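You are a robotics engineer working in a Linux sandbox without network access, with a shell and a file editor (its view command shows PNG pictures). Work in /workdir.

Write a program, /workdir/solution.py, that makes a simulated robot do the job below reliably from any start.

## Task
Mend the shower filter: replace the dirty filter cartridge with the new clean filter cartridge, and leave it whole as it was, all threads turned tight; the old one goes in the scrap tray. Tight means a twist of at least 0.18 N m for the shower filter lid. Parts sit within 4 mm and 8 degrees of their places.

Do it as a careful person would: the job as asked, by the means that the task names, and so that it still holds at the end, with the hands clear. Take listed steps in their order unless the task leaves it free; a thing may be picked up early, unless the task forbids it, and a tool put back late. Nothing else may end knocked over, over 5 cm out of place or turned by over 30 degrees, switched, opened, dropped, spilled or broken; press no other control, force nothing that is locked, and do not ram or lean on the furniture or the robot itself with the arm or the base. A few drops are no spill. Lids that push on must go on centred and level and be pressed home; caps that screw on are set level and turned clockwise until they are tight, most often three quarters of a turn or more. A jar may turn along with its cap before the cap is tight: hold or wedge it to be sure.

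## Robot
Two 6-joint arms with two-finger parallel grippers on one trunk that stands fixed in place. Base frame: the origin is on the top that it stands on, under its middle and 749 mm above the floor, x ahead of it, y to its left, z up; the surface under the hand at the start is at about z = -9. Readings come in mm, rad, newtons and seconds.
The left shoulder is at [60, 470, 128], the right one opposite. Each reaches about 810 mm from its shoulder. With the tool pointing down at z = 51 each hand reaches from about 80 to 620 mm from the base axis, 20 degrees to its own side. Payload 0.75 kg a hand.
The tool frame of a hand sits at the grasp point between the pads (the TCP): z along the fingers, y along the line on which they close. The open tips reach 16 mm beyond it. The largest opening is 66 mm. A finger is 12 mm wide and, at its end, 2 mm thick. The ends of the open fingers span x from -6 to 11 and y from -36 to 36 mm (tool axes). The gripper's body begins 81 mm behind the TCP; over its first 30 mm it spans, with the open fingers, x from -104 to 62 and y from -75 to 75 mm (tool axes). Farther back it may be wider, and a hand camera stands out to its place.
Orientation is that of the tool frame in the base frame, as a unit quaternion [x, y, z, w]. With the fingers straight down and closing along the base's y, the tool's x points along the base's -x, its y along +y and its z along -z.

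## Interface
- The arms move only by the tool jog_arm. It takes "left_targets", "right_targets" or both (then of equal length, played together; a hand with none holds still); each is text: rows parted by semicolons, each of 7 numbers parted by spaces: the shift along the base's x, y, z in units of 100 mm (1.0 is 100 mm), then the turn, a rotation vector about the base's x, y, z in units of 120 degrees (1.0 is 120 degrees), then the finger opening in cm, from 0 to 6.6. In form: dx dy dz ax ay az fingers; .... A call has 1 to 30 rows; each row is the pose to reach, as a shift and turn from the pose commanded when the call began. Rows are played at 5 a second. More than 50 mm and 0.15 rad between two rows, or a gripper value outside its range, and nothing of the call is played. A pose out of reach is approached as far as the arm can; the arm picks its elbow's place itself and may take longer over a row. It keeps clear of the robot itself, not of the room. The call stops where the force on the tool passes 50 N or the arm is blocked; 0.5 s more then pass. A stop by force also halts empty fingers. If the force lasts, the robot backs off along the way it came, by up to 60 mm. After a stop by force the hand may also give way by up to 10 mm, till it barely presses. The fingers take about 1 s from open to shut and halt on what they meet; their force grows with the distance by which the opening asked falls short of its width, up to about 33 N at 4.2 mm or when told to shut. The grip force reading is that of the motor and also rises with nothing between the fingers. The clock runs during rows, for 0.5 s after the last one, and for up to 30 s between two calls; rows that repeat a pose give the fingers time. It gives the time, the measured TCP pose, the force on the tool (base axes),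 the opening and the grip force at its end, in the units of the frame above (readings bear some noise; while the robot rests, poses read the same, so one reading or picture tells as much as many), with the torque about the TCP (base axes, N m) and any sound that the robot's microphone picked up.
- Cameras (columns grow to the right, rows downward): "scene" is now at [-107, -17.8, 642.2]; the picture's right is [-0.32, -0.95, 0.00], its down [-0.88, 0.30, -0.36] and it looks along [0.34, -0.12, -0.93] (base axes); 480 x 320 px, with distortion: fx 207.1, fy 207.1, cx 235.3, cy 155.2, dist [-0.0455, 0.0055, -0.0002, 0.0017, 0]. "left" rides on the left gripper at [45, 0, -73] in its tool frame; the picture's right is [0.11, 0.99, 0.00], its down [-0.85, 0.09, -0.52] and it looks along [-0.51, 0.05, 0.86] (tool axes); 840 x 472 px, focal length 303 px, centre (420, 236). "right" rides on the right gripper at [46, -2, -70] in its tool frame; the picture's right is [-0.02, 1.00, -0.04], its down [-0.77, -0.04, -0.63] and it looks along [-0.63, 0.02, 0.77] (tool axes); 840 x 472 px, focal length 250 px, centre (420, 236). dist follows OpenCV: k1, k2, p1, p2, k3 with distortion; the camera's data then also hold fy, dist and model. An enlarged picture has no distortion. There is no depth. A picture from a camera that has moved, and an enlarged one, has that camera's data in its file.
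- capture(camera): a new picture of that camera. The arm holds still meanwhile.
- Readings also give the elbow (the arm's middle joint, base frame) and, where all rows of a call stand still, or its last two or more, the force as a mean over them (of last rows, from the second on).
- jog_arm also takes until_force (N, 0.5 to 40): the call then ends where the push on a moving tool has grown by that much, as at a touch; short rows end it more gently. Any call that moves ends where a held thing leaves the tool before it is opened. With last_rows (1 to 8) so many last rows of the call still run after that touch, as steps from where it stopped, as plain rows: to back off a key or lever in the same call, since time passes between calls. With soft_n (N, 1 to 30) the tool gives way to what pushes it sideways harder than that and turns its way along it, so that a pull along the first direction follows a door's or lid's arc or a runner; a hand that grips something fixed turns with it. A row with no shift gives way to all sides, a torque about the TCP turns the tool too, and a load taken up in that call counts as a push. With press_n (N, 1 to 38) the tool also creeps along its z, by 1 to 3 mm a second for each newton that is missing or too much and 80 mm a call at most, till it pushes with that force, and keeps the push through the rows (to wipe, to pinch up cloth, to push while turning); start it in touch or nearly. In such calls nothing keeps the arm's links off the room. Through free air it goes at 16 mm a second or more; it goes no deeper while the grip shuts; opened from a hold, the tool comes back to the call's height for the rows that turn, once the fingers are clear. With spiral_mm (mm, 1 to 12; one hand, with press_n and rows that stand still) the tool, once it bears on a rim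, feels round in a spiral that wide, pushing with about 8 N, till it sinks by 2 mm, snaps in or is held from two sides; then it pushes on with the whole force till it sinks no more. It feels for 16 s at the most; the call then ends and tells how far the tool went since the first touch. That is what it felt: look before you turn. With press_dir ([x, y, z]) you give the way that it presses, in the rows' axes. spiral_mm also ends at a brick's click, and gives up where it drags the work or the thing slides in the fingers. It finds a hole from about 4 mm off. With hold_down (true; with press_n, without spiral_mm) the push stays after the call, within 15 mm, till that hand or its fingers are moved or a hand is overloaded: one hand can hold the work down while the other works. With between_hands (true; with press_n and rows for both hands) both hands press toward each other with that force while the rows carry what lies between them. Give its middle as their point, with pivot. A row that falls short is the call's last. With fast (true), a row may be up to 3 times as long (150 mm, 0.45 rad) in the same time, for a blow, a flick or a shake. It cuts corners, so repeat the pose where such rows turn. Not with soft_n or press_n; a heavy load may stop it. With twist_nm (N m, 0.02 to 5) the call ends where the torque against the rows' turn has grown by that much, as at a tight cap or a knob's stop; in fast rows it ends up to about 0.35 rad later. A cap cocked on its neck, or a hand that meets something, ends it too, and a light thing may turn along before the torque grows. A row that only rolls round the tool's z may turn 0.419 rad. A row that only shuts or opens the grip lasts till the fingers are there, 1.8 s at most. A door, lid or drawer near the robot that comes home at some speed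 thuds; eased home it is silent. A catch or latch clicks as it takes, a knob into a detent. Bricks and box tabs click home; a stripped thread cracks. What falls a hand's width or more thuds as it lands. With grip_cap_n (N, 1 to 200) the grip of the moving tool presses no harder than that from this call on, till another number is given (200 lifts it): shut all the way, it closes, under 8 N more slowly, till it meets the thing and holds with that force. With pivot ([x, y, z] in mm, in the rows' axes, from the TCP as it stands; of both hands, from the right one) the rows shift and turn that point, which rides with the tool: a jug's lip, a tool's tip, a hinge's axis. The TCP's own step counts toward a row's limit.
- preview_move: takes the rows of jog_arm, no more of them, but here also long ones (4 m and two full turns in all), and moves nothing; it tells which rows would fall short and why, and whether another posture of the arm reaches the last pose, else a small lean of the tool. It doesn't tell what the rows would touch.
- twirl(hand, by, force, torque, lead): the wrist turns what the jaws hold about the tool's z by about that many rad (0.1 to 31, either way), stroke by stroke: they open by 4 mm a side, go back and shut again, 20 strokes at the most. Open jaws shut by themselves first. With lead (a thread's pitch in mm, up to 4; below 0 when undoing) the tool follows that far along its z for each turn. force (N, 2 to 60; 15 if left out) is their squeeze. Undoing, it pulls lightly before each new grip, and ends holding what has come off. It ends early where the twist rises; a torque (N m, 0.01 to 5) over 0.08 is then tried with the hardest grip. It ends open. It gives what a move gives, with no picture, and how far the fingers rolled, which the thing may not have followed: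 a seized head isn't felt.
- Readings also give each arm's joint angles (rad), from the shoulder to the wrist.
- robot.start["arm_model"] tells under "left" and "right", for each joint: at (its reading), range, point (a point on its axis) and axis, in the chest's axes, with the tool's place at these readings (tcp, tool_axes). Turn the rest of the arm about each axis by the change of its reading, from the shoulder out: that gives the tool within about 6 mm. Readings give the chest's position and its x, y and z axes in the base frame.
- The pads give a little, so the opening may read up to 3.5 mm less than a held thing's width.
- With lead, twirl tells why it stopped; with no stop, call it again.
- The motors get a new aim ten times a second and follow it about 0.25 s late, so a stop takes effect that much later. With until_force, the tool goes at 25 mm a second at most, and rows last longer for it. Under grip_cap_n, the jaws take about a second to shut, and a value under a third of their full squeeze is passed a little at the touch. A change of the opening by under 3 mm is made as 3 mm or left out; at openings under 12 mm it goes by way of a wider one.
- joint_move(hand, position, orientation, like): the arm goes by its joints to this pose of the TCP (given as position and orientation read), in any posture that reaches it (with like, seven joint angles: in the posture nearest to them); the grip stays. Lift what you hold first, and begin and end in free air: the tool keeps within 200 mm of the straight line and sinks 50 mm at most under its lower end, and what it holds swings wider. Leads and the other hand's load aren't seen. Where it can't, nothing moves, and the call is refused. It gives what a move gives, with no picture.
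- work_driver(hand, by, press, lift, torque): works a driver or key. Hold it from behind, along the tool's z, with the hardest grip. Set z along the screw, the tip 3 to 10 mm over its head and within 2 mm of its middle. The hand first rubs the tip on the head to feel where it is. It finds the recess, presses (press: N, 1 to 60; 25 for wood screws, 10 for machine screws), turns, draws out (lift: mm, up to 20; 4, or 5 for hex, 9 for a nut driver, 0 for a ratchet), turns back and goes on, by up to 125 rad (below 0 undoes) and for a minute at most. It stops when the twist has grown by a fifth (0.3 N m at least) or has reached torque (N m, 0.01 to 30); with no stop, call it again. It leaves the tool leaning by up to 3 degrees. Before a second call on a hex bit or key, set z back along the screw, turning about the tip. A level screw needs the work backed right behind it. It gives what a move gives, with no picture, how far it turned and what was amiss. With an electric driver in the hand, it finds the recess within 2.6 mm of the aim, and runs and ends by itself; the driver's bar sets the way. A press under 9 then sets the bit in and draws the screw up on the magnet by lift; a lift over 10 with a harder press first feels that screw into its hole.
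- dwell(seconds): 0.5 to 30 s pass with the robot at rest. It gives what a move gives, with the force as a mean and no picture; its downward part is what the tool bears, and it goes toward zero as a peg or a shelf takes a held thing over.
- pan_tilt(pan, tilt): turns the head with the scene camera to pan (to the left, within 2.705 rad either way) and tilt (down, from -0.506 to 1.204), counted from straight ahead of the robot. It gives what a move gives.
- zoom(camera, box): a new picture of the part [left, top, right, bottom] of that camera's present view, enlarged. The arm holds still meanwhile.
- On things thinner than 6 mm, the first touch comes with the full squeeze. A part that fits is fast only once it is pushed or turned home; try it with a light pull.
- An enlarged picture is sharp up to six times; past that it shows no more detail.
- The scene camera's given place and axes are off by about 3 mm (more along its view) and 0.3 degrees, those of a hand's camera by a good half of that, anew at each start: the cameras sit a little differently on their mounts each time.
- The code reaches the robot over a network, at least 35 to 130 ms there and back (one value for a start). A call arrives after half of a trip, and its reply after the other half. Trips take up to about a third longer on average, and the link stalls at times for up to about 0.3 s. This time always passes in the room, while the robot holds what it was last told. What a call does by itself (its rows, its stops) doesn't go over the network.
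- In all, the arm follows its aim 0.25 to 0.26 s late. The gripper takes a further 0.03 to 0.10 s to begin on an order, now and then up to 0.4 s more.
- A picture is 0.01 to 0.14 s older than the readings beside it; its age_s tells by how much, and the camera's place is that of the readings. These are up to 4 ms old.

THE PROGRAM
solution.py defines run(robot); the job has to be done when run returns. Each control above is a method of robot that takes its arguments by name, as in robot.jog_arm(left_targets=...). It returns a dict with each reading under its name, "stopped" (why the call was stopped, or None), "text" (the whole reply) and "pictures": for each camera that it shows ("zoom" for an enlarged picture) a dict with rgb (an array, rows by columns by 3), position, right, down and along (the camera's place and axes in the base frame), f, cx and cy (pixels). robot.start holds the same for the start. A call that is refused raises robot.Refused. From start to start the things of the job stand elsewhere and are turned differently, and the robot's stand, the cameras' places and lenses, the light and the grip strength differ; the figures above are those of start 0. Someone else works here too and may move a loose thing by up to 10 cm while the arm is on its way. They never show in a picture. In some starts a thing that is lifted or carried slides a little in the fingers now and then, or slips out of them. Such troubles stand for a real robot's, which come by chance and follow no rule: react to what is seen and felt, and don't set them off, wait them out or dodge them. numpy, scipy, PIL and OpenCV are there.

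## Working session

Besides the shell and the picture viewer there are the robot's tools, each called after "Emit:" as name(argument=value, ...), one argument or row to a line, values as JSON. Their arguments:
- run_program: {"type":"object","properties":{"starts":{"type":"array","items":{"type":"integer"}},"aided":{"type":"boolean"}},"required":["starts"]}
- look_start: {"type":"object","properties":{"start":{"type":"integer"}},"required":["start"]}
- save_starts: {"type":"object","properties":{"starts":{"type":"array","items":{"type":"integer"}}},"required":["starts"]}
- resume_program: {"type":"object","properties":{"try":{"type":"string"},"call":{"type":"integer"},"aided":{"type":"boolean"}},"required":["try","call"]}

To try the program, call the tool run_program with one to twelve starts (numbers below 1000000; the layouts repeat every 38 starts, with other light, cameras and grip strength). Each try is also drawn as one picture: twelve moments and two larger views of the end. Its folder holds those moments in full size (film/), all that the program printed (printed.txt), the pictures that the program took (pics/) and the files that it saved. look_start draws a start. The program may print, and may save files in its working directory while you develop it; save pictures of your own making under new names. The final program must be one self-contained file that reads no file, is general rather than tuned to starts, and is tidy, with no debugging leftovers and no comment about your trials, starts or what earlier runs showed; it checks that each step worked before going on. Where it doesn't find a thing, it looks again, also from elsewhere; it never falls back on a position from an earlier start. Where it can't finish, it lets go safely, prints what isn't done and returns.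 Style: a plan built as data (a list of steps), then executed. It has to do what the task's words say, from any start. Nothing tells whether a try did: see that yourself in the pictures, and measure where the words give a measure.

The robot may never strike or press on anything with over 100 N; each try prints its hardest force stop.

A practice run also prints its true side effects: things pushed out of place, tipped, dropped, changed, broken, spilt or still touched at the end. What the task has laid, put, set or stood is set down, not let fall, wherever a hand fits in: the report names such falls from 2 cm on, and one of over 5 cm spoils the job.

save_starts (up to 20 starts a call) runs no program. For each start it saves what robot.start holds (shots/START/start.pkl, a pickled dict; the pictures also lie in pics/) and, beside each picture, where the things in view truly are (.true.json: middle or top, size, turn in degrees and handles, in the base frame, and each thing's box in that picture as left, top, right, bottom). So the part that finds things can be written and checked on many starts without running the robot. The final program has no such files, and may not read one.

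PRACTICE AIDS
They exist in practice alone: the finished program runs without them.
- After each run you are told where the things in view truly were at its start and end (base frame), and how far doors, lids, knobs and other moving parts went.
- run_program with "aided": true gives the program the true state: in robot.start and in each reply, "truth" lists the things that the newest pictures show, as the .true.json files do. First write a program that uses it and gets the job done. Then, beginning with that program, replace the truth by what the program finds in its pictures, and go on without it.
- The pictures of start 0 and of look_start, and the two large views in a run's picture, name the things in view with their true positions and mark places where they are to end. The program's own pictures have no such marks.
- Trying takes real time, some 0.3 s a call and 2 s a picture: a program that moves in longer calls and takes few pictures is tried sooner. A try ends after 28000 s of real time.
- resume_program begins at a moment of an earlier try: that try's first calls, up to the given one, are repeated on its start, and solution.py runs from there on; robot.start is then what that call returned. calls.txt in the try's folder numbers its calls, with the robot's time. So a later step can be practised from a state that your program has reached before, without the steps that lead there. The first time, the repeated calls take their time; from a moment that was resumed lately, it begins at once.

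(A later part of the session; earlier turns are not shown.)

```bash
cd /workdir && cat src/i_repair.py src/y_run.py
```

```text
# -------------------------------------------------------------- the repair

THREAD_PITCH = 2.0
FEWEST_TURNS, MOST_TURNS = 2.1, 7.0     # to undo or do up the thread
TIGHT_TWIST = 0.18      # N m
FULL_TURN = 2 * math.pi


class Repair(Handler):
    """The steps of the repair, and the skills that the lid's thread calls for."""

    def __init__(self, robot):
        super().__init__(robot)
        self.calibrated = []    # the sides that are
        self.hold = None        # how the housing is being held
        self.home = None        # the site where the filter stood before it was moved for room
        self.idle_twists = []   # what the wrist reads as it turns in free air
        self.lid_twist = 0.0    # what the lid has held out against at the end (N m)
        self.inspected = False

    # -- holding and turning

    def holder_room(self, hold, distance=STAND_OFF):
        return hold.holder.sweep(side_grip(self.scene.body(self.scene.housing), hold.axes), distance)

    def make_room(self):
        """Move a loose part, or else the filter, so that both hands can get at the filter."""
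        scene, planner, housing = self.scene, self.planner, self.scene.body(self.scene.housing)
        for part in (scene.clean, scene.lid):
            hold = None if part.fitted else planner.hold(housing.foot, but=(part,))
            if hold:
                return self.shift(part, planner.spots(part, scene.body(part).foot, self.holder_room(hold))[:40], TILTS)
        spots = (spot for spot in planner.spots(scene.housing, housing.foot, room=15)
                 if all(planner.hold(spot + 8 * heading(angle)) for angle in (0, 2.1, 4.2)))
        spots = list(itertools.islice(spots, 3))
        if planner.transfer(scene.housing, spots, (0,)):
            self.home = self.home or scene.housing.site
            self.shift(scene.housing, spots, (0,))

    def plan_hold(self):
        scene = self.scene
        hold = self.hold or self.planner.hold(scene.body(scene.housing).foot)
        if hold is None:
            self.make_room()
            hold = self.planner.hold(scene.body(scene.housing).foot)
        if hold is None:
            raise NoRoom("there is no room to hold the filter")
        return hold

    def hold_housing(self, hold):
        arm, scene = hold.holder, self.scene

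        def grip():
            return side_grip(scene.body(scene.housing), hold.axes)

        if self.hold:
            return
        self.park(hold.turner)
        arm.fingers(WIDE_OPEN)
        self.close_in(arm, grip().backed(STAND_OFF).shifted(30 * UP))
        scene.expect(arm.side, scene.housing)
        arm.settle(grip().backed(STAND_OFF - 5), 1.5, height_within=2.5)
        scene.expect(arm.side, scene.housing)
        self.at_work.append(arm)
        arm.settle(grip(), 1.3)
        self.shut_on(arm, 2 * WALL_R, "housing")
        arm.bear(-3 * UP)
        self.hold = hold
        scene.note_standing(scene.housing, scene.body(scene.housing).foot)
        scene.expect(arm.side, scene.housing)

    def release_housing(self):
        arm, scene, self.hold = self.hold.holder, self.scene, None
        self.withdraw(arm)
        scene.note_standing(scene.housing, scene.body(scene.housing).foot)
        scene.expect(arm.side, scene.housing)

    def roll_to(self, arm, azimuth):
        """The roll that takes the hand, over the lid, to this azimuth."""
        joints = arm.solve(lid_grip(self.scene.body(self.scene.lid), azimuth))
        if joints is None:
            raise Trouble("the lid is out of reach")
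        return joints[5] - arm.joints[5]

    def look_down_on_housing(self, arm, azimuth):
        """Where the housing stands, as this arm finds it from the posture in which it turns the lid."""
        scene = self.scene
        closed = replace(scene.body(scene.housing), shape=CLOSED_FILTER)
        arm.fingers(opening_for(LID))
        self.travel(arm, lid_grip(closed, azimuth).backed(STAND_OFF))
        scene.expect(arm.side, scene.housing)
        return scene.body(scene.housing)

    def grip_lid(self, hold, azimuth):
        """Grip the lid on the housing anew, at this azimuth."""
        arm, scene = hold.turner, self.scene
        lid = scene.body(scene.lid)
        if arm in self.at_work:
            gripped = arm.pose.apply(PAD)
            self.withdraw(arm, max(lid.top[2] - gripped[2], 0) + 16)
            arm.fingers(opening_for(LID))
            arm.roll(self.roll_to(arm, azimuth))
            self.idle_twists.append(arm.twist)
            lid = replace(lid, foot=np.r_[gripped[:2], lid.foot[2]])
        else:
            self.look_down_on_housing(arm, azimuth)
            lid = scene.body(scene.lid)
            arm.line(lid_grip(lid, azimuth).backed(18))
        view, fit = scene.glance(arm.side, scene.housing, lid, 8.0)
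        if fit is None:
            raise Trouble("the lid is not where it was left")
        lid = fit.body.moved(view.to_camera.inverse())
        if degrees_between(lid.axis, UP) > 8:
            scene.note(scene.lid, body=lid)
            raise Trouble("the lid sits askew")
        lid = replace(lid, foot=lid.top - LID_H * lid.scale * UP, axis=UP)
        scene.lid.raised = (lid.foot - scene.body(scene.housing).foot)[2] / lid.scale
        self.at_work.append(arm)
        arm.settle(lid_grip(lid, azimuth), 0.7 if hold.wide else 1.0)
        if hold.wide:
            arm.fingers(WIDE_OPEN)
            arm.settle(lid_grip(lid, azimuth, True), 2.0)
        self.shut_on(arm, 2 * (LID_R if hold.wide else NIPPLE_R), "lid")

    def twist(self, arm):
        """The twist that the turning hand puts on the lid, without the wrist's own friction."""
        return arm.twist - np.mean([0.1, *self.idle_twists])

    def stroke(self, hold, azimuth):
        """Turn the gripped lid along its thread, to this azimuth or till it stalls.
        Gives the turns made, and whether it stalled."""
        arm, lid = hold.turner, self.scene.body(self.scene.lid)
        angle = self.roll_to(arm, azimuth)
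        centring = (lid.top - arm.pose.apply(PAD)) * [1, 1, 0]
        arm.bear(0.5 * centring + (0.5 if angle < 0 else -2.5) * UP)
        pieces = max(1, math.ceil(abs(angle) / 0.8))
        for count in range(1, pieces + 1):
            arm.roll(angle / pieces, -THREAD_PITCH * angle / pieces / FULL_TURN)
            if self.twist(arm) > 1.1 * TIGHT_TWIST:
                return abs(angle) * count / pieces / FULL_TURN, True
        return abs(angle) / FULL_TURN, False

    def wring(self, hold):
        """Turn the gripped lid on in short steps. Gives the twist that it has held out against."""
        step, count, repeats = (0.015, 60, 2) if hold.wide else (0.07, 8, 3)
        twists = [0.0] * repeats
        for _ in range(min(count, int((hold.most - hold.least) / step))):
            hold.turner.roll(step)
            twists = sorted([*twists, self.twist(hold.turner)])[1:]
            if twists[0] > 2 * TIGHT_TWIST:
                break
        return twists[0]

    def comes_off(self, hold):
        """Try the gripped lid with a light pull."""
        def span():
            return hold.turner.pose.p[2] - hold.holder.pose.p[2]

        start, before = hold.turner.pose, span()
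        hold.turner.bear(11 * UP)
        if span() > before + 5:
            return True
        hold.turner.line(start, touching=True)
        return False

    def unscrew(self, hold):
        """Turn the lid off its thread and lift it."""
        lid, turns, stalls = self.scene.lid, 0.0, 0
        self.grip_lid(hold, hold.least)
        stuck_below = min(lid.raised + 1, LID_SEAT + 4)
        while True:
            made, stalled = self.stroke(hold, hold.most)
            turns, stalls = turns + made, stalls + stalled
            if (stalled or turns > FEWEST_TURNS) and self.comes_off(hold):
                break
            if stalls > 4 or turns > MOST_TURNS:
                raise Trouble("the lid does not come off")
            if stalled and stalls > 1 or turns - made > 1.3 and lid.raised < stuck_below:
                self.loosen(self.planner.widened(hold))
            self.grip_lid(hold, hold.least)
        self.scene.note(lid, body=grip_on(self.scene.body(lid)), hand=hold.turner)
        self.lift(lid)

    def loosen(self, hold):
        self.grip_lid(hold, hold.least)
        self.stroke(hold, min(hold.most, hold.least + 1.5))

    def screw_down(self, hold):
        """Turn the gripped lid down till it stalls or sinks no further. Gives the twist that it holds out against."""
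        turns, turns_when_down = 0.0, 0.0
        while turns < MOST_TURNS and turns_when_down < 1.5:
            made, stalled = self.stroke(hold, hold.least)
            turns += made
            turns_when_down += made * (self.scene.lid.raised < LID_SEAT + 1)
            self.grip_lid(hold, hold.most)
            twist = self.wring(hold) if stalled else 0.0
            if twist > TIGHT_TWIST:
                return twist
        return 0.0

    # -- the steps

    def survey(self):
        scene = self.scene
        for arm in self.arms.values():
            arm.glide(arm.solve(self.rest_pose(arm)))
        self.rig.turn_head(0.0, 1.2)
        scene.map_table(scene.view("scene", WORKSPACE))
        self.find_lost_parts()
        self.look_from_all_round(lambda camera: scene.find_tray(scene.view(camera, WORKSPACE)), "scrap tray")

    def calibrate(self):
        """Look at the filter with each hand from several postures, as unlike as can be."""
        scene = self.scene
        for side in SIDES[len(self.calibrated):]:
            arm, postures, looks = self.arms[side], [], 0
            while looks < 5 and len(postures) < 8:
                pose = self.planner.viewpoint(arm, scene.body(scene.housing).middle, 135 if looks else 180, postures)
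                if pose is None:
                    break
                self.travel(arm, pose, 30.0)
                postures.append(arm.joints)
                scene.review()
                looks += scene.sight(side, scene.housing, unmoved=True)
            self.park(arm)
            if postures and not looks:
                raise Trouble(f"the {side} camera has not seen the filter")
            self.calibrated.append(side)

    def take_lid_off(self):
        lid, hold = self.scene.lid, self.plan_hold()
        self.hold_housing(hold)
        if lid.fitted:
            self.unscrew(hold)
        else:
            self.pick(lid, Transfer(hold.turner, 0, (hold.least + hold.most) / 2))
        self.set_aside(lid)
        self.release_housing()

    def scrap_dirty_cartridge(self):
        scene = self.scene

        def places():
            return [scene.ground(scene.tray.pose.p + offset) for offset in around(18)]

        self.pick(scene.dirty, self.make_ready(scene.dirty, places(), TILTS))
        self.set_down(scene.dirty, places())

    def fit_clean_cartridge(self):
        scene, part = self.scene, self.scene.clean

        def seats():
            return [scene.body(scene.housing).at(FLOOR_H)]

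        self.pick(part, self.make_ready(part, seats(), TILTS))
        arm, azimuth = part.hand, self.carry(part, self.planner.arrivals(part, seats()))[1]
        self.look_past_load(arm, scene.housing)
        housing = scene.body(scene.housing)
        arm.settle(self.poised(part, housing.top + 6 * UP, azimuth), 1.0, part.body.foot, 2.5)
        if self.lower(part, housing.top[2] - 5) > 2:
            raise Trouble("the cartridge has met the housing's rim")
        arm.settle(self.poised(part, housing.at(FLOOR_H + 20), azimuth), 1.3, part.body.foot, 3.0)
        scene.check_grip(part)
        if self.lower(part, housing.at(FLOOR_H)[2]) > 3:
            raise Trouble("the cartridge does not go down into its seat")
        scene.note(part, True, FLOOR_H)
        self.withdraw(arm)
        scene.expect(arm.side, scene.housing)

    def put_lid_on(self):
        scene, hold = self.scene, self.plan_hold()
        arm, lid = hold.turner, scene.lid
        transfer = self.make_ready(lid, [scene.body(scene.housing).at(HOUSING_H)], (0,), (arm.side,),
                                   self.holder_room(hold, 0))
        self.hold_housing(hold)
        rim = self.look_down_on_housing(arm, hold.most).at(HOUSING_H)
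        self.pick(lid, transfer)
        self.carry(lid, [(rim, hold.most)])
        on_rim = rim[2]
        for offset in around(1.8, 3.5):
            arm.settle(self.poised(lid, rim + offset + 4 * UP, hold.most), 0.6, lid.body.foot, 2.0)
            self.lower(lid, rim[2] - 5)
            scene.check_grip(lid)
            on_rim = max(on_rim, scene.body(lid).foot[2])
            if scene.body(lid).foot[2] < on_rim - 2.7:
                return scene.note(lid, True, HOUSING_H - 4.5)
        raise Trouble("the lid does not go over the housing's neck")

    def tighten_lid(self):
        lid, hold = self.scene.lid, self.plan_hold()
        self.hold_housing(hold)
        if hold.turner not in self.at_work:
            self.grip_lid(hold, hold.most)
        twist = self.screw_down(hold)
        if twist < 1.7 * TIGHT_TWIST and lid.raised < LID_SEAT + 3:
            hold = self.planner.widened(hold)
            self.grip_lid(hold, hold.most)
            twist = max(twist, self.wring(hold))
        self.release(hold.turner)
        self.withdraw(hold.turner)
        self.release_housing()
        if lid.raised > LID_SEAT + 1.5:
            self.take_lid_off()
            raise Trouble("the lid had jammed short of its seat")
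        if twist < 1.2 * TIGHT_TWIST:
            raise Trouble("the lid does not come tight")
        self.lid_twist = twist

    def put_filter_back(self):
        scene = self.scene
        home = self.calibration.standing(CLOSED_FILTER, self.home)
        room = self.planner.clearance([Solid.rod(home.at(10), home.top, home.radius)],
                                      scene.solids(but=(scene.housing,)) + [scene.tray])
        if room > 0 and length(home.foot - scene.body(scene.housing).foot) > 15:
            self.shift(scene.housing, [home.foot], (0,))
        self.home = None

    def inspect(self):
        self.clear_hands()
        self.scene.review()
        self.scene.expect("scene", self.scene.housing)
        self.inspected = True

    def lid_is_off(self):
        return not self.planner.is_on_housing(self.scene.body(self.scene.lid))

    def dirty_is_scrapped(self):
        body = self.scene.body(self.scene.dirty)
        return self.scene.in_tray(body.foot) and self.scene.in_tray(body.middle)

    # -- getting over troubles

    def empty_hands(self):
        for part in self.scene.parts:
            if part.hand:
                self.lift(part)
                self.set_aside(part)

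    def clear_hands(self):
        self.hold = None
        for arm in self.at_work[::-1]:
            self.withdraw(arm)
        for arm in sorted(self.arms.values(), key=lambda arm: -arm.pose.p[2]):
            self.park(arm)

    def recover(self):
        """Bring the hands to rest, empty, and find out where everything is."""
        if self.scene.tray is not None:
            self.empty_hands()
            for part in self.scene.lost_parts():
                self.scene.find("scene", part, nearby=True)
            self.clear_hands()
            self.scene.review()
            self.find_lost_parts()

    def ground_load(self):
        """Lower what is still held until it rests on whatever is under it."""
        for part in self.scene.parts:
            if part.hand:
                for _ in range(25):
                    if self.lower(part, self.scene.body(part).foot[2] - 6) > 0:
                        break
                self.scene.note(part)

    def let_go(self):
        """Get the hands empty and clear, as well as can be."""
        for action in (self.empty_hands, self.ground_load, self.clear_hands):
            with contextlib.suppress(Trouble):
                action()

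    def start_afresh(self):
        """Let go, and have all loose parts looked for anew."""
        self.let_go()
        for part in self.scene.loose_parts():
            self.scene.lose(part)


# ---------------------------------------------------------------- the plan

TRIES = 8       # for each step


@dataclass(frozen=True)
class Step:
    aim: str
    act: Callable
    is_done: Callable


PLAN = [
    Step("find the filter, the clean cartridge and the scrap tray", Repair.survey,
         lambda job: job.scene.tray is not None),
    Step("calibrate both arms on the filter", Repair.calibrate,
         lambda job: len(job.calibrated) == len(SIDES)),
    Step("unscrew the lid and stand it aside", Repair.take_lid_off,
         lambda job: job.lid_is_off() or job.scene.clean.fitted and job.scene.lid.fitted),
    Step("put the dirty cartridge in the scrap tray", Repair.scrap_dirty_cartridge,
         Repair.dirty_is_scrapped),
    Step("seat the clean cartridge in the housing", Repair.fit_clean_cartridge,
         lambda job: job.scene.clean.fitted),
    Step("set the lid level on its thread", Repair.put_lid_on,
         lambda job: job.scene.lid.fitted),
    Step("turn the lid tight", Repair.tighten_lid,
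         lambda job: job.lid_twist > TIGHT_TWIST),
    Step("stand the filter back where it was", Repair.put_filter_back,
         lambda job: job.home is None),
    Step("clear the hands and look the work over", Repair.inspect,
         lambda job: job.inspected),
]


def run(robot):
    """Work on the first step that isn't done, until all are or one has failed too often."""
    job, tries = Repair(robot), collections.Counter()
    step, troubled = PLAN[0], False
    while tries[step] < TRIES:
        try:
            if troubled or job.scene.lost_parts():
                job.recover()
            step, troubled = next((step for step in PLAN if not step.is_done(job)), None), False
            if step is None:
                print("Done: the dirty cartridge is in the tray, the clean one is in the filter, "
                      f"and the lid is tight at {job.lid_twist:.2f} N m.")
                return
            step.act(job)
            job.planner.caution = 1.0
        except (Trouble, ValueError) as trouble:
            print(f"While trying to {step.aim}: {trouble}.")
            troubled = True
            if isinstance(trouble, NoRoom):
                job.planner.caution = max(0.3, 0.65 * job.planner.caution)
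            if tries[step] == TRIES // 2:
                job.start_afresh()
        tries[step] += 1
    job.let_go()
    print("Not done: " + "; ".join(left.aim for left in PLAN[PLAN.index(step):]) + ".")
```

Emit:
run_program(
  starts=[2012,2013,2014,2015,2016,2017,2018,2019,2020,2021,2022,2023],
)

```text
start 2012: the program ran to its end; ended at 498 s after 405 calls; force stops 0; side effects: none; picture: runs/060_start2012/film.png
truly, at the start (base frame, mm): shower filter housing middle [126.0, -4.0, 37.0], turned -144.0 degrees; clean filter cartridge middle [10.0, -106.0, 46.0], turned 72.0 degrees; shower filter lid middle [126.0, -4.0, 99.0], turned 68.0 degrees; scrap tray top [122.0, 194.0, 4.0], turned -95.0 degrees; leaflet middle [363.0, -88.0, 122.0], turned -79.0 degrees; scrap tray middle [122.0, 194.0, 14.0], turned -95.0 degrees
truly, at the end (base frame, mm): shower filter housing middle [126.0, 0.0, 37.0], turned -142.0 degrees; clean filter cartridge middle [126.0, 0.0, 59.0], turned -71.0 degrees; shower filter lid middle [126.0, 0.0, 97.0], turned -119.0 degrees; dirty filter cartridge middle [126.0, 197.0, 49.0], turned -139.0 degrees; scrap tray top [122.0, 194.0, 4.0], turned -95.0 degrees; leaflet middle [363.0, -88.0, 122.0], turned -79.0 degrees; scrap tray middle [122.0, 194.0, 14.0], turned -95.0 degrees
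Done: the dirty cartridge is in the tray, the clean one is in the filter, and the lid is tight at 0.38 N m.

start 2013: the program ran to its end; ended at 529 s after 436 calls; force stops 0; side effects: none; picture: runs/060_start2013/film.png
truly, at the start (base frame, mm): shower filter housing middle [86.0, 81.0, 32.0], turned -10.0 degrees; clean filter cartridge middle [159.0, -116.0, 40.0], turned 111.0 degrees; shower filter lid middle [86.0, 81.0, 95.0], turned -142.0 degrees; scrap tray top [143.0, 273.0, -3.0], turned -80.0 degrees; scrap tray middle [143.0, 273.0, 8.0], turned -80.0 degrees; leaflet middle [395.0, 32.0, 124.0], turned -106.0 degrees
truly, at the end (base frame, mm): shower filter housing middle [87.0, 80.0, 32.0], turned -12.0 degrees; clean filter cartridge middle [86.0, 80.0, 54.0], turned 123.0 degrees; shower filter lid middle [87.0, 80.0, 94.0], turned -122.0 degrees; dirty filter cartridge middle [137.0, 281.0, 44.0], turned -75.0 degrees; scrap tray top [143.0, 273.0, -3.0], turned -80.0 degrees; scrap tray middle [143.0, 273.0, 8.0], turned -80.0 degrees
While trying to unscrew the lid and stand it aside: there is no room to hold the filter.
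Done: the dirty cartridge is in the tray, the clean one is in the filter, and the lid is tight at 0.53 N m.

start 2014: the program ran to its end; ended at 505 s after 383 calls; force stops 0; side effects: none; picture: runs/060_start2014/film.png
truly, at the start (base frame, mm): shower filter housing middle [200.0, -145.0, 27.0], turned -102.0 degrees; clean filter cartridge middle [92.0, -26.0, 35.0], turned -13.0 degrees; shower filter lid middle [200.0, -145.0, 87.0], turned -151.0 degrees; dirty filter cartridge middle [200.0, -145.0, 48.0], turned -102.0 degrees; scrap tray top [68.0, -215.0, -5.0], turned 13.0 degrees; leaflet middle [427.0, -119.0, 133.0], turned -60.0 degrees; scrap tray middle [68.0, -215.0, 6.0], turned 13.0 degrees
truly, at the end (base frame, mm): shower filter housing middle [196.0, -152.0, 27.0], turned -101.0 degrees; clean filter cartridge middle [195.0, -152.0, 48.0], turned 89.0 degrees; shower filter lid middle [196.0, -152.0, 86.0], turned 155.0 degrees; dirty filter cartridge middle [74.0, -198.0, 39.0], turned -82.0 degrees; scrap tray top [69.0, -212.0, -5.0], turned 13.0 degrees; leaflet middle [427.0, -119.0, 133.0], turned -60.0 degrees; scrap tray middle [69.0, -212.0, 6.0], turned 13.0 degrees
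Done: the dirty cartridge is in the tray, the clean one is in the filter, and the lid is tight at 0.33 N m.

start 2015: the program ran to its end; ended at 458 s after 374 calls; force stops 0; side effects: none; picture: runs/060_start2015/film.png
truly, at the start (base frame, mm): shower filter housing middle [200.0, 39.0, 41.0], turned 75.0 degrees; clean filter cartridge middle [222.0, 189.0, 50.0], turned 126.0 degrees; shower filter lid middle [200.0, 39.0, 108.0], turned -173.0 degrees; dirty filter cartridge middle [200.0, 39.0, 65.0], turned 75.0 degrees; scrap tray top [88.0, -157.0, 3.0], turned 80.0 degrees; scrap tray middle [88.0, -157.0, 13.0], turned 80.0 degrees
truly, at the end (base frame, mm): shower filter housing middle [202.0, 43.0, 41.0], turned 77.0 degrees; clean filter cartridge middle [203.0, 43.0, 65.0], turned 116.0 degrees; shower filter lid middle [202.0, 43.0, 108.0], turned -84.0 degrees; dirty filter cartridge middle [93.0, -159.0, 54.0], turned 85.0 degrees; scrap tray top [88.0, -157.0, 3.0], turned 80.0 degrees; scrap tray middle [88.0, -157.0, 13.0], turned 80.0 degrees
Done: the dirty cartridge is in the tray, the clean one is in the filter, and the lid is tight at 0.33 N m.

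start 2016: the program ran to its end; ended at 557 s after 438 calls; force stops 0; side effects: none; picture: runs/060_start2016/film.png
truly, at the start (base frame, mm): shower filter housing middle [113.0, 176.0, 33.0], turned 115.0 degrees; clean filter cartridge middle [167.0, 35.0, 42.0], turned 172.0 degrees; shower filter lid middle [113.0, 176.0, 99.0], turned -14.0 degrees; scrap tray top [50.0, -160.0, -4.0], turned 87.0 degrees
truly, at the end (base frame, mm): shower filter housing middle [114.0, 180.0, 33.0], turned 117.0 degrees; clean filter cartridge middle [114.0, 180.0, 57.0], turned -111.0 degrees; shower filter lid middle [114.0, 180.0, 98.0], turned -94.0 degrees; dirty filter cartridge middle [54.0, -161.0, 46.0], turned 174.0 degrees; scrap tray top [50.0, -160.0, -4.0], turned 87.0 degrees
While trying to unscrew the lid and stand it aside: there is no way to put the lid down as it is held.
Done: the dirty cartridge is in the tray, the clean one is in the filter, and the lid is tight at 0.67 N m.

start 2017: the program ran to its end; ended at 454 s after 342 calls; force stops 0; side effects: none; picture: runs/060_start2017/film.png
truly, at the start (base frame, mm): shower filter housing middle [257.0, -142.0, 35.0], turned -94.0 degrees; clean filter cartridge middle [167.0, -198.0, 44.0], turned -93.0 degrees; shower filter lid middle [257.0, -142.0, 96.0], turned -94.0 degrees; dirty filter cartridge middle [257.0, -142.0, 57.0], turned -94.0 degrees; scrap tray top [101.0, 179.0, 1.0], turned -88.0 degrees; leaflet middle [524.0, -117.0, 130.0], turned -82.0 degrees
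truly, at the end (base frame, mm): shower filter housing middle [256.0, -149.0, 35.0], turned -93.0 degrees; clean filter cartridge middle [256.0, -149.0, 57.0], turned -102.0 degrees; shower filter lid middle [256.0, -149.0, 96.0], turned -144.0 degrees; dirty filter cartridge middle [104.0, 182.0, 48.0], turned -46.0 degrees; scrap tray top [101.0, 179.0, 1.0], turned -88.0 degrees; leaflet middle [524.0, -117.0, 130.0], turned -82.0 degrees; scrap tray middle [101.0, 179.0, 12.0], turned -88.0 degrees
Done: the dirty cartridge is in the tray, the clean one is in the filter, and the lid is tight at 0.37 N m.

start 2018: the program ran to its end; ended at 514 s after 398 calls; force stops 0; side effects: none; picture: runs/060_start2018/film.png
truly, at the start (base frame, mm): shower filter housing middle [94.0, -129.0, 34.0], turned -60.0 degrees; clean filter cartridge middle [200.0, 126.0, 42.0], turned 70.0 degrees; shower filter lid middle [94.0, -129.0, 97.0], turned 1.0 degrees; scrap tray top [22.0, 218.0, -2.0], turned -67.0 degrees; leaflet middle [373.0, 163.0, 131.0], turned -62.0 degrees; scrap tray middle [22.0, 218.0, 9.0], turned -67.0 degrees
truly, at the end (base frame, mm): shower filter housing middle [96.0, -128.0, 34.0], turned -61.0 degrees; clean filter cartridge middle [96.0, -127.0, 57.0], turned 78.0 degrees; shower filter lid middle [96.0, -128.0, 97.0], turned 133.0 degrees; dirty filter cartridge middle [16.0, 219.0, 46.0], turned -174.0 degrees; scrap tray top [22.0, 218.0, -2.0], turned -67.0 degrees; leaflet middle [373.0, 163.0, 131.0], turned -62.0 degrees
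Done: the dirty cartridge is in the tray, the clean one is in the filter, and the lid is tight at 0.31 N m.

start 2019: the program ran to its end; ended at 610 s after 501 calls; force stops 0; side effects: none; picture: runs/060_start2019/film.png
truly, at the start (base frame, mm): shower filter housing middle [90.0, 54.0, 29.0], turned -107.0 degrees; clean filter cartridge middle [184.0, -16.0, 37.0], turned -68.0 degrees; shower filter lid middle [90.0, 54.0, 87.0], turned -107.0 degrees; scrap tray top [105.0, 168.0, -3.0], turned 1.0 degrees; leaflet middle [405.0, 94.0, 133.0], turned -89.0 degrees
truly, at the end (base frame, mm): shower filter housing middle [92.0, 56.0, 29.0], turned -107.0 degrees; clean filter cartridge middle [92.0, 56.0, 50.0], turned -21.0 degrees; shower filter lid middle [92.0, 56.0, 87.0], turned 147.0 degrees; dirty filter cartridge middle [104.0, 175.0, 41.0], turned -106.0 degrees; scrap tray top [105.0, 168.0, -3.0], turned 1.0 degrees; leaflet middle [405.0, 94.0, 133.0], turned -89.0 degrees; scrap tray middle [105.0, 168.0, 9.0], turned 1.0 degrees
Done: the dirty cartridge is in the tray, the clean one is in the filter, and the lid is tight at 0.51 N m.

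start 2020: the program ran to its end; ended at 573 s after 458 calls; force stops 0; side effects: none; picture: runs/060_start2020/film.png
truly, at the start (base frame, mm): shower filter housing middle [106.0, -87.0, 38.0], turned -133.0 degrees; clean filter cartridge middle [134.0, -290.0, 47.0], turned -90.0 degrees; shower filter lid middle [106.0, -87.0, 104.0], turned -133.0 degrees; scrap tray top [124.0, 207.0, 1.0], turned -87.0 degrees; scrap tray middle [124.0, 207.0, 13.0], turned -87.0 degrees
truly, at the end (base frame, mm): shower filter housing middle [107.0, -91.0, 38.0], turned -132.0 degrees; clean filter cartridge middle [107.0, -91.0, 62.0], turned 29.0 degrees; shower filter lid middle [107.0, -91.0, 104.0], turned -86.0 degrees; dirty filter cartridge middle [129.0, 207.0, 52.0], turned 137.0 degrees; scrap tray top [124.0, 207.0, 1.0], turned -87.0 degrees; scrap tray middle [124.0, 207.0, 13.0], turned -87.0 degrees; leaflet middle [458.0, 79.0, 126.0], turned -84.0 degrees
Done: the dirty cartridge is in the tray, the clean one is in the filter, and the lid is tight at 0.43 N m.

start 2021: the program ran to its end; ended at 449 s after 365 calls; force stops 0; side effects: none; picture: runs/060_start2021/film.png
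truly, at the start (base frame, mm): shower filter housing middle [97.0, -77.0, 32.0], turned -101.0 degrees; clean filter cartridge middle [250.0, 147.0, 40.0], turned 43.0 degrees; shower filter lid middle [97.0, -77.0, 95.0], turned 150.0 degrees; scrap tray top [96.0, 206.0, -3.0], turned 68.0 degrees; leaflet middle [443.0, 212.0, 135.0], turned -87.0 degrees; scrap tray middle [96.0, 206.0, 9.0], turned 68.0 degrees
truly, at the end (base frame, mm): shower filter housing middle [98.0, -79.0, 32.0], turned -101.0 degrees; clean filter cartridge middle [98.0, -79.0, 54.0], turned 35.0 degrees; shower filter lid middle [98.0, -79.0, 94.0], turned 73.0 degrees; dirty filter cartridge middle [94.0, 209.0, 44.0], turned 145.0 degrees; scrap tray top [96.0, 206.0, -3.0], turned 68.0 degrees; leaflet middle [443.0, 212.0, 135.0], turned -87.0 degrees; scrap tray middle [96.0, 206.0, 9.0], turned 68.0 degrees
Done: the dirty cartridge is in the tray, the clean one is in the filter, and the lid is tight at 0.52 N m.

start 2022: the program ran to its end; ended at 1130 s after 533 calls; force stops 0; side effects: none; picture: runs/060_start2022/film.png
truly, at the start (base frame, mm): shower filter housing middle [199.0, -115.0, 31.0], turned -141.0 degrees; clean filter cartridge middle [107.0, -126.0, 39.0], turned -108.0 degrees; shower filter lid middle [199.0, -115.0, 90.0], turned 30.0 degrees; dirty filter cartridge middle [199.0, -115.0, 52.0], turned -141.0 degrees; scrap tray top [48.0, 158.0, -2.0], turned -90.0 degrees; leaflet middle [422.0, -152.0, 122.0], turned -87.0 degrees
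truly, at the end (base frame, mm): shower filter housing middle [195.0, -116.0, 31.0], turned -142.0 degrees; clean filter cartridge middle [195.0, -116.0, 52.0], turned -125.0 degrees; shower filter lid middle [108.0, -283.0, 23.0], turned 141.0 degrees; dirty filter cartridge middle [46.0, 163.0, 43.0], turned -75.0 degrees; scrap tray top [48.0, 158.0, -2.0], turned -90.0 degrees; leaflet middle [422.0, -152.0, 122.0], turned -87.0 degrees
While trying to set the lid level on its thread: the right arm was held up: stopped (right hand): the held thing left the tool; the commanded pose is now the measured one.
While trying to set the lid level on its thread: the lid has left the fingers.
While trying to set the lid level on its thread: the lid is not to be seen.
While trying to set the lid level on its thread: the lid is not to be seen.
While trying to set the lid level on its thread: the lid is not to be seen.
While trying to set the lid level on its thread: the lid is not to be seen.
While trying to set the lid level on its thread: the lid is not to be seen.
While trying to set the lid level on its thread: the lid is not to be seen.
Not done: set the lid level on its thread; turn the lid tight; stand the filter back where it was; clear the hands and look the work over.

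start 2023: the program ran to its end; ended at 568 s after 480 calls; force stops 0; side effects: none; picture: runs/060_start2023/film.png
truly, at the start (base frame, mm): shower filter housing middle [111.0, 0.0, 37.0], turned 105.0 degrees; clean filter cartridge middle [201.0, 188.0, 45.0], turned -126.0 degrees; shower filter lid middle [111.0, 0.0, 98.0], turned 105.0 degrees; scrap tray top [158.0, -169.0, 3.0], turned -161.0 degrees; scrap tray middle [158.0, -169.0, 14.0], turned -161.0 degrees
truly, at the end (base frame, mm): shower filter housing middle [115.0, -10.0, 37.0], turned 105.0 degrees; clean filter cartridge middle [116.0, -10.0, 59.0], turned -110.0 degrees; shower filter lid middle [115.0, -10.0, 98.0], turned -114.0 degrees; dirty filter cartridge middle [155.0, -171.0, 49.0], turned 92.0 degrees; scrap tray top [158.0, -167.0, 3.0], turned -161.0 degrees; scrap tray middle [158.0, -167.0, 14.0], turned -161.0 degrees
While trying to set the lid level on its thread: something has been moved.
Done: the dirty cartridge is in the tray, the clean one is in the filter, and the lid is tight at 0.39 N m.
```

View /workdir/runs/060_start2022/film.png

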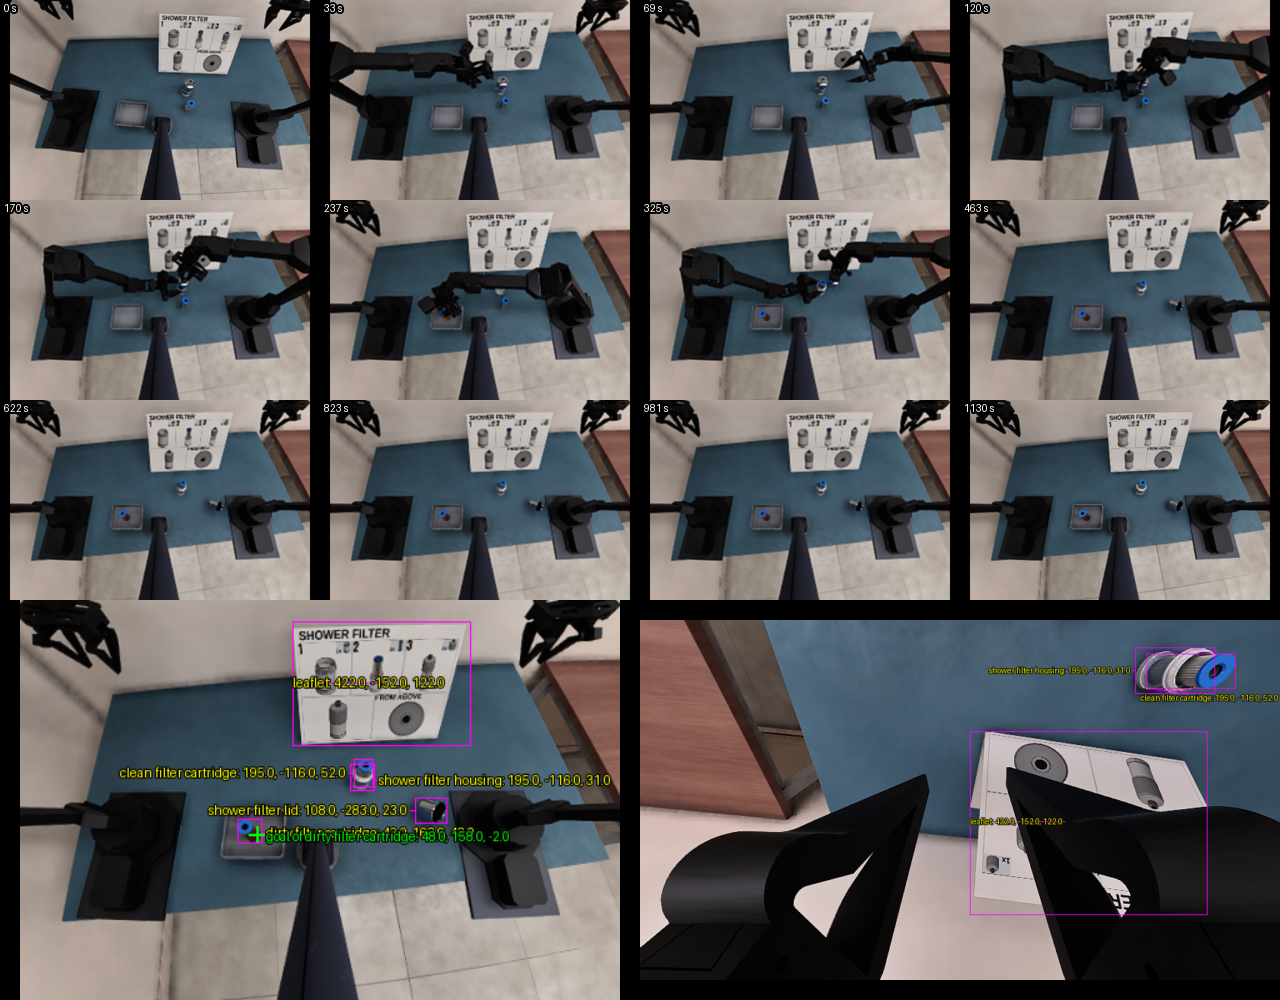

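```bash
cd /workdir && ls runs/060_start2022 runs/060_start2022/film; ls runs/060_start2022/pics | grep png | tail -90 | tr '\n' ' '; grep -n '' runs/060_start2022/calls.txt | sed -n 255,345p | cut -c1-150
```

```text
runs/060_start2022:
calls.txt
film
film.png
pics
printed.txt
solution.py

runs/060_start2022/film:
00_0s.png
01_33s.png
02_69s.png
03_120s.png
04_170s.png
05_237s.png
06_325s.png
07_463s.png
08_622s.png
09_823s.png
10_981s.png
11_1130s.png
485_zoom.png 487_zoom.png 488_zoom.png 489_zoom.png 490_zoom.png 492_zoom.png 493_zoom.png 495_zoom.png 496_zoom.png 497_zoom.png 498_zoom.png 499_zoom.png 501_zoom.png 502_zoom.png 503_zoom.png 504_zoom.png 505_zoom.png 506_zoom.png 507_zoom.png 508_zoom.png 509_zoom.png 510_zoom.png 511_zoom.png 512_zoom.png 513_zoom.png 514_zoom.png 515_zoom.png 516_zoom.png 517_zoom.png 518_zoom.png 519_zoom.png 521_zoom.png 522_zoom.png 525_zoom.png 526_zoom.png 527_zoom.png 528_zoom.png 529_zoom.png 530_zoom.png 531_zoom.png 532_zoom.png 533_zoom.png 535_zoom.png 536_zoom.png 539_zoom.png 540_zoom.png 541_zoom.png 542_zoom.png 543_zoom.png 544_zoom.png 545_zoom.png 546_zoom.png 547_zoom.png 548_zoom.png 549_zoom.png 550_zoom.png 551_zoom.png 552_zoom.png 553_zoom.png 554_zoom.png 555_zoom.png 556_zoom.png 557_zoom.png 558_zoom.png 559_zoom.png 560_zoom.png 561_zoom.png 562_zoom.png 565_zoom.png 566_zoom.png 568_zoom.png 569_zoom.png 570_zoom.png 571_zoom.png 572_zoom.png 573_zoom.png 574_zoom.png 575_zoom.png 576_zoom.png 578_zoom.png 579_zoom.png 582_zoom.png 583_zoom.png 584_zoom.png 585_zoom.png 586_zoom.png 587_zoom.png 588_zoom.png 589_zoom.png 590_zoom.png 255:255 318.4 s joint_move
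256:256 318.5 s zoom
257:257 319.4 s zoom
258:258 321.5 s jog_arm
259:259 321.6 s zoom
260:260 324.3 s jog_arm
261:261 325.3 s jog_arm
262:262 326.9 s jog_arm
263:263 328.2 s jog_arm
264:264 328.3 s zoom
265:265 331.6 s joint_move
266:266 331.7 s zoom
267:267 334.0 s joint_move
268:268 335.0 s jog_arm
269:269 335.1 s zoom
270:270 336.1 s zoom
271:271 338.8 s zoom
272:272 340.2 s jog_arm
273:273 341.9 s jog_arm
274:274 343.9 s jog_arm
275:275 344.9 s jog_arm
276:276 346.7 s jog_arm
277:277 348.7 s jog_arm
278:278 350.0 s joint_move
279:279 351.4 s joint_move
280:280 353.5 s joint_move
281:281 355.4 s joint_move
282:282 357.1 s joint_move
283:283 358.6 s joint_move
284:284 359.6 s joint_move
285:285 359.6 s zoom
286:286 360.5 s zoom
287:287 361.5 s zoom
288:288 362.3 s zoom
289:289 362.9 s zoom
290:290 383.6 s zoom
291:291 384.1 s zoom
292:292 384.6 s zoom
293:293 385.2 s zoom
294:294 385.7 s zoom
295:295 387.7 s joint_move
296:296 387.8 s zoom
297:297 388.0 s zoom
298:298 411.6 s joint_move
299:299 411.6 s zoom
300:300 412.6 s zoom
301:301 413.4 s zoom
302:302 414.0 s zoom
303:303 434.4 s zoom
304:304 435.0 s zoom
305:305 435.6 s zoom
306:306 436.2 s zoom
307:307 436.7 s zoom
308:308 438.8 s joint_move
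309:309 438.8 s zoom
310:310 439.0 s zoom
311:311 462.7 s joint_move
312:312 462.8 s zoom
313:313 463.8 s zoom
314:314 464.6 s zoom
315:315 465.2 s zoom
316:316 485.6 s zoom
317:317 486.1 s zoom
318:318 486.6 s zoom
319:319 487.2 s zoom
320:320 487.7 s zoom
321:321 488.3 s zoom
322:322 489.3 s zoom
323:323 491.6 s zoom
324:324 492.2 s zoom
325:325 493.0 s zoom
326:326 493.9 s zoom
327:327 494.7 s zoom
328:328 495.3 s zoom
329:329 515.6 s zoom
330:330 516.1 s zoom
331:331 516.6 s zoom
332:332 517.1 s zoom
333:333 517.6 s zoom
334:334 519.6 s joint_move
335:335 519.7 s zoom
336:336 519.9 s zoom
337:337 543.1 s joint_move
338:338 543.2 s zoom
339:339 544.2 s zoom
340:340 544.9 s zoom
341:341 545.5 s zoom
342:342 565.1 s zoom
343:343 565.6 s zoom
344:344 566.1 s zoom
345:345 566.6 s zoom
```

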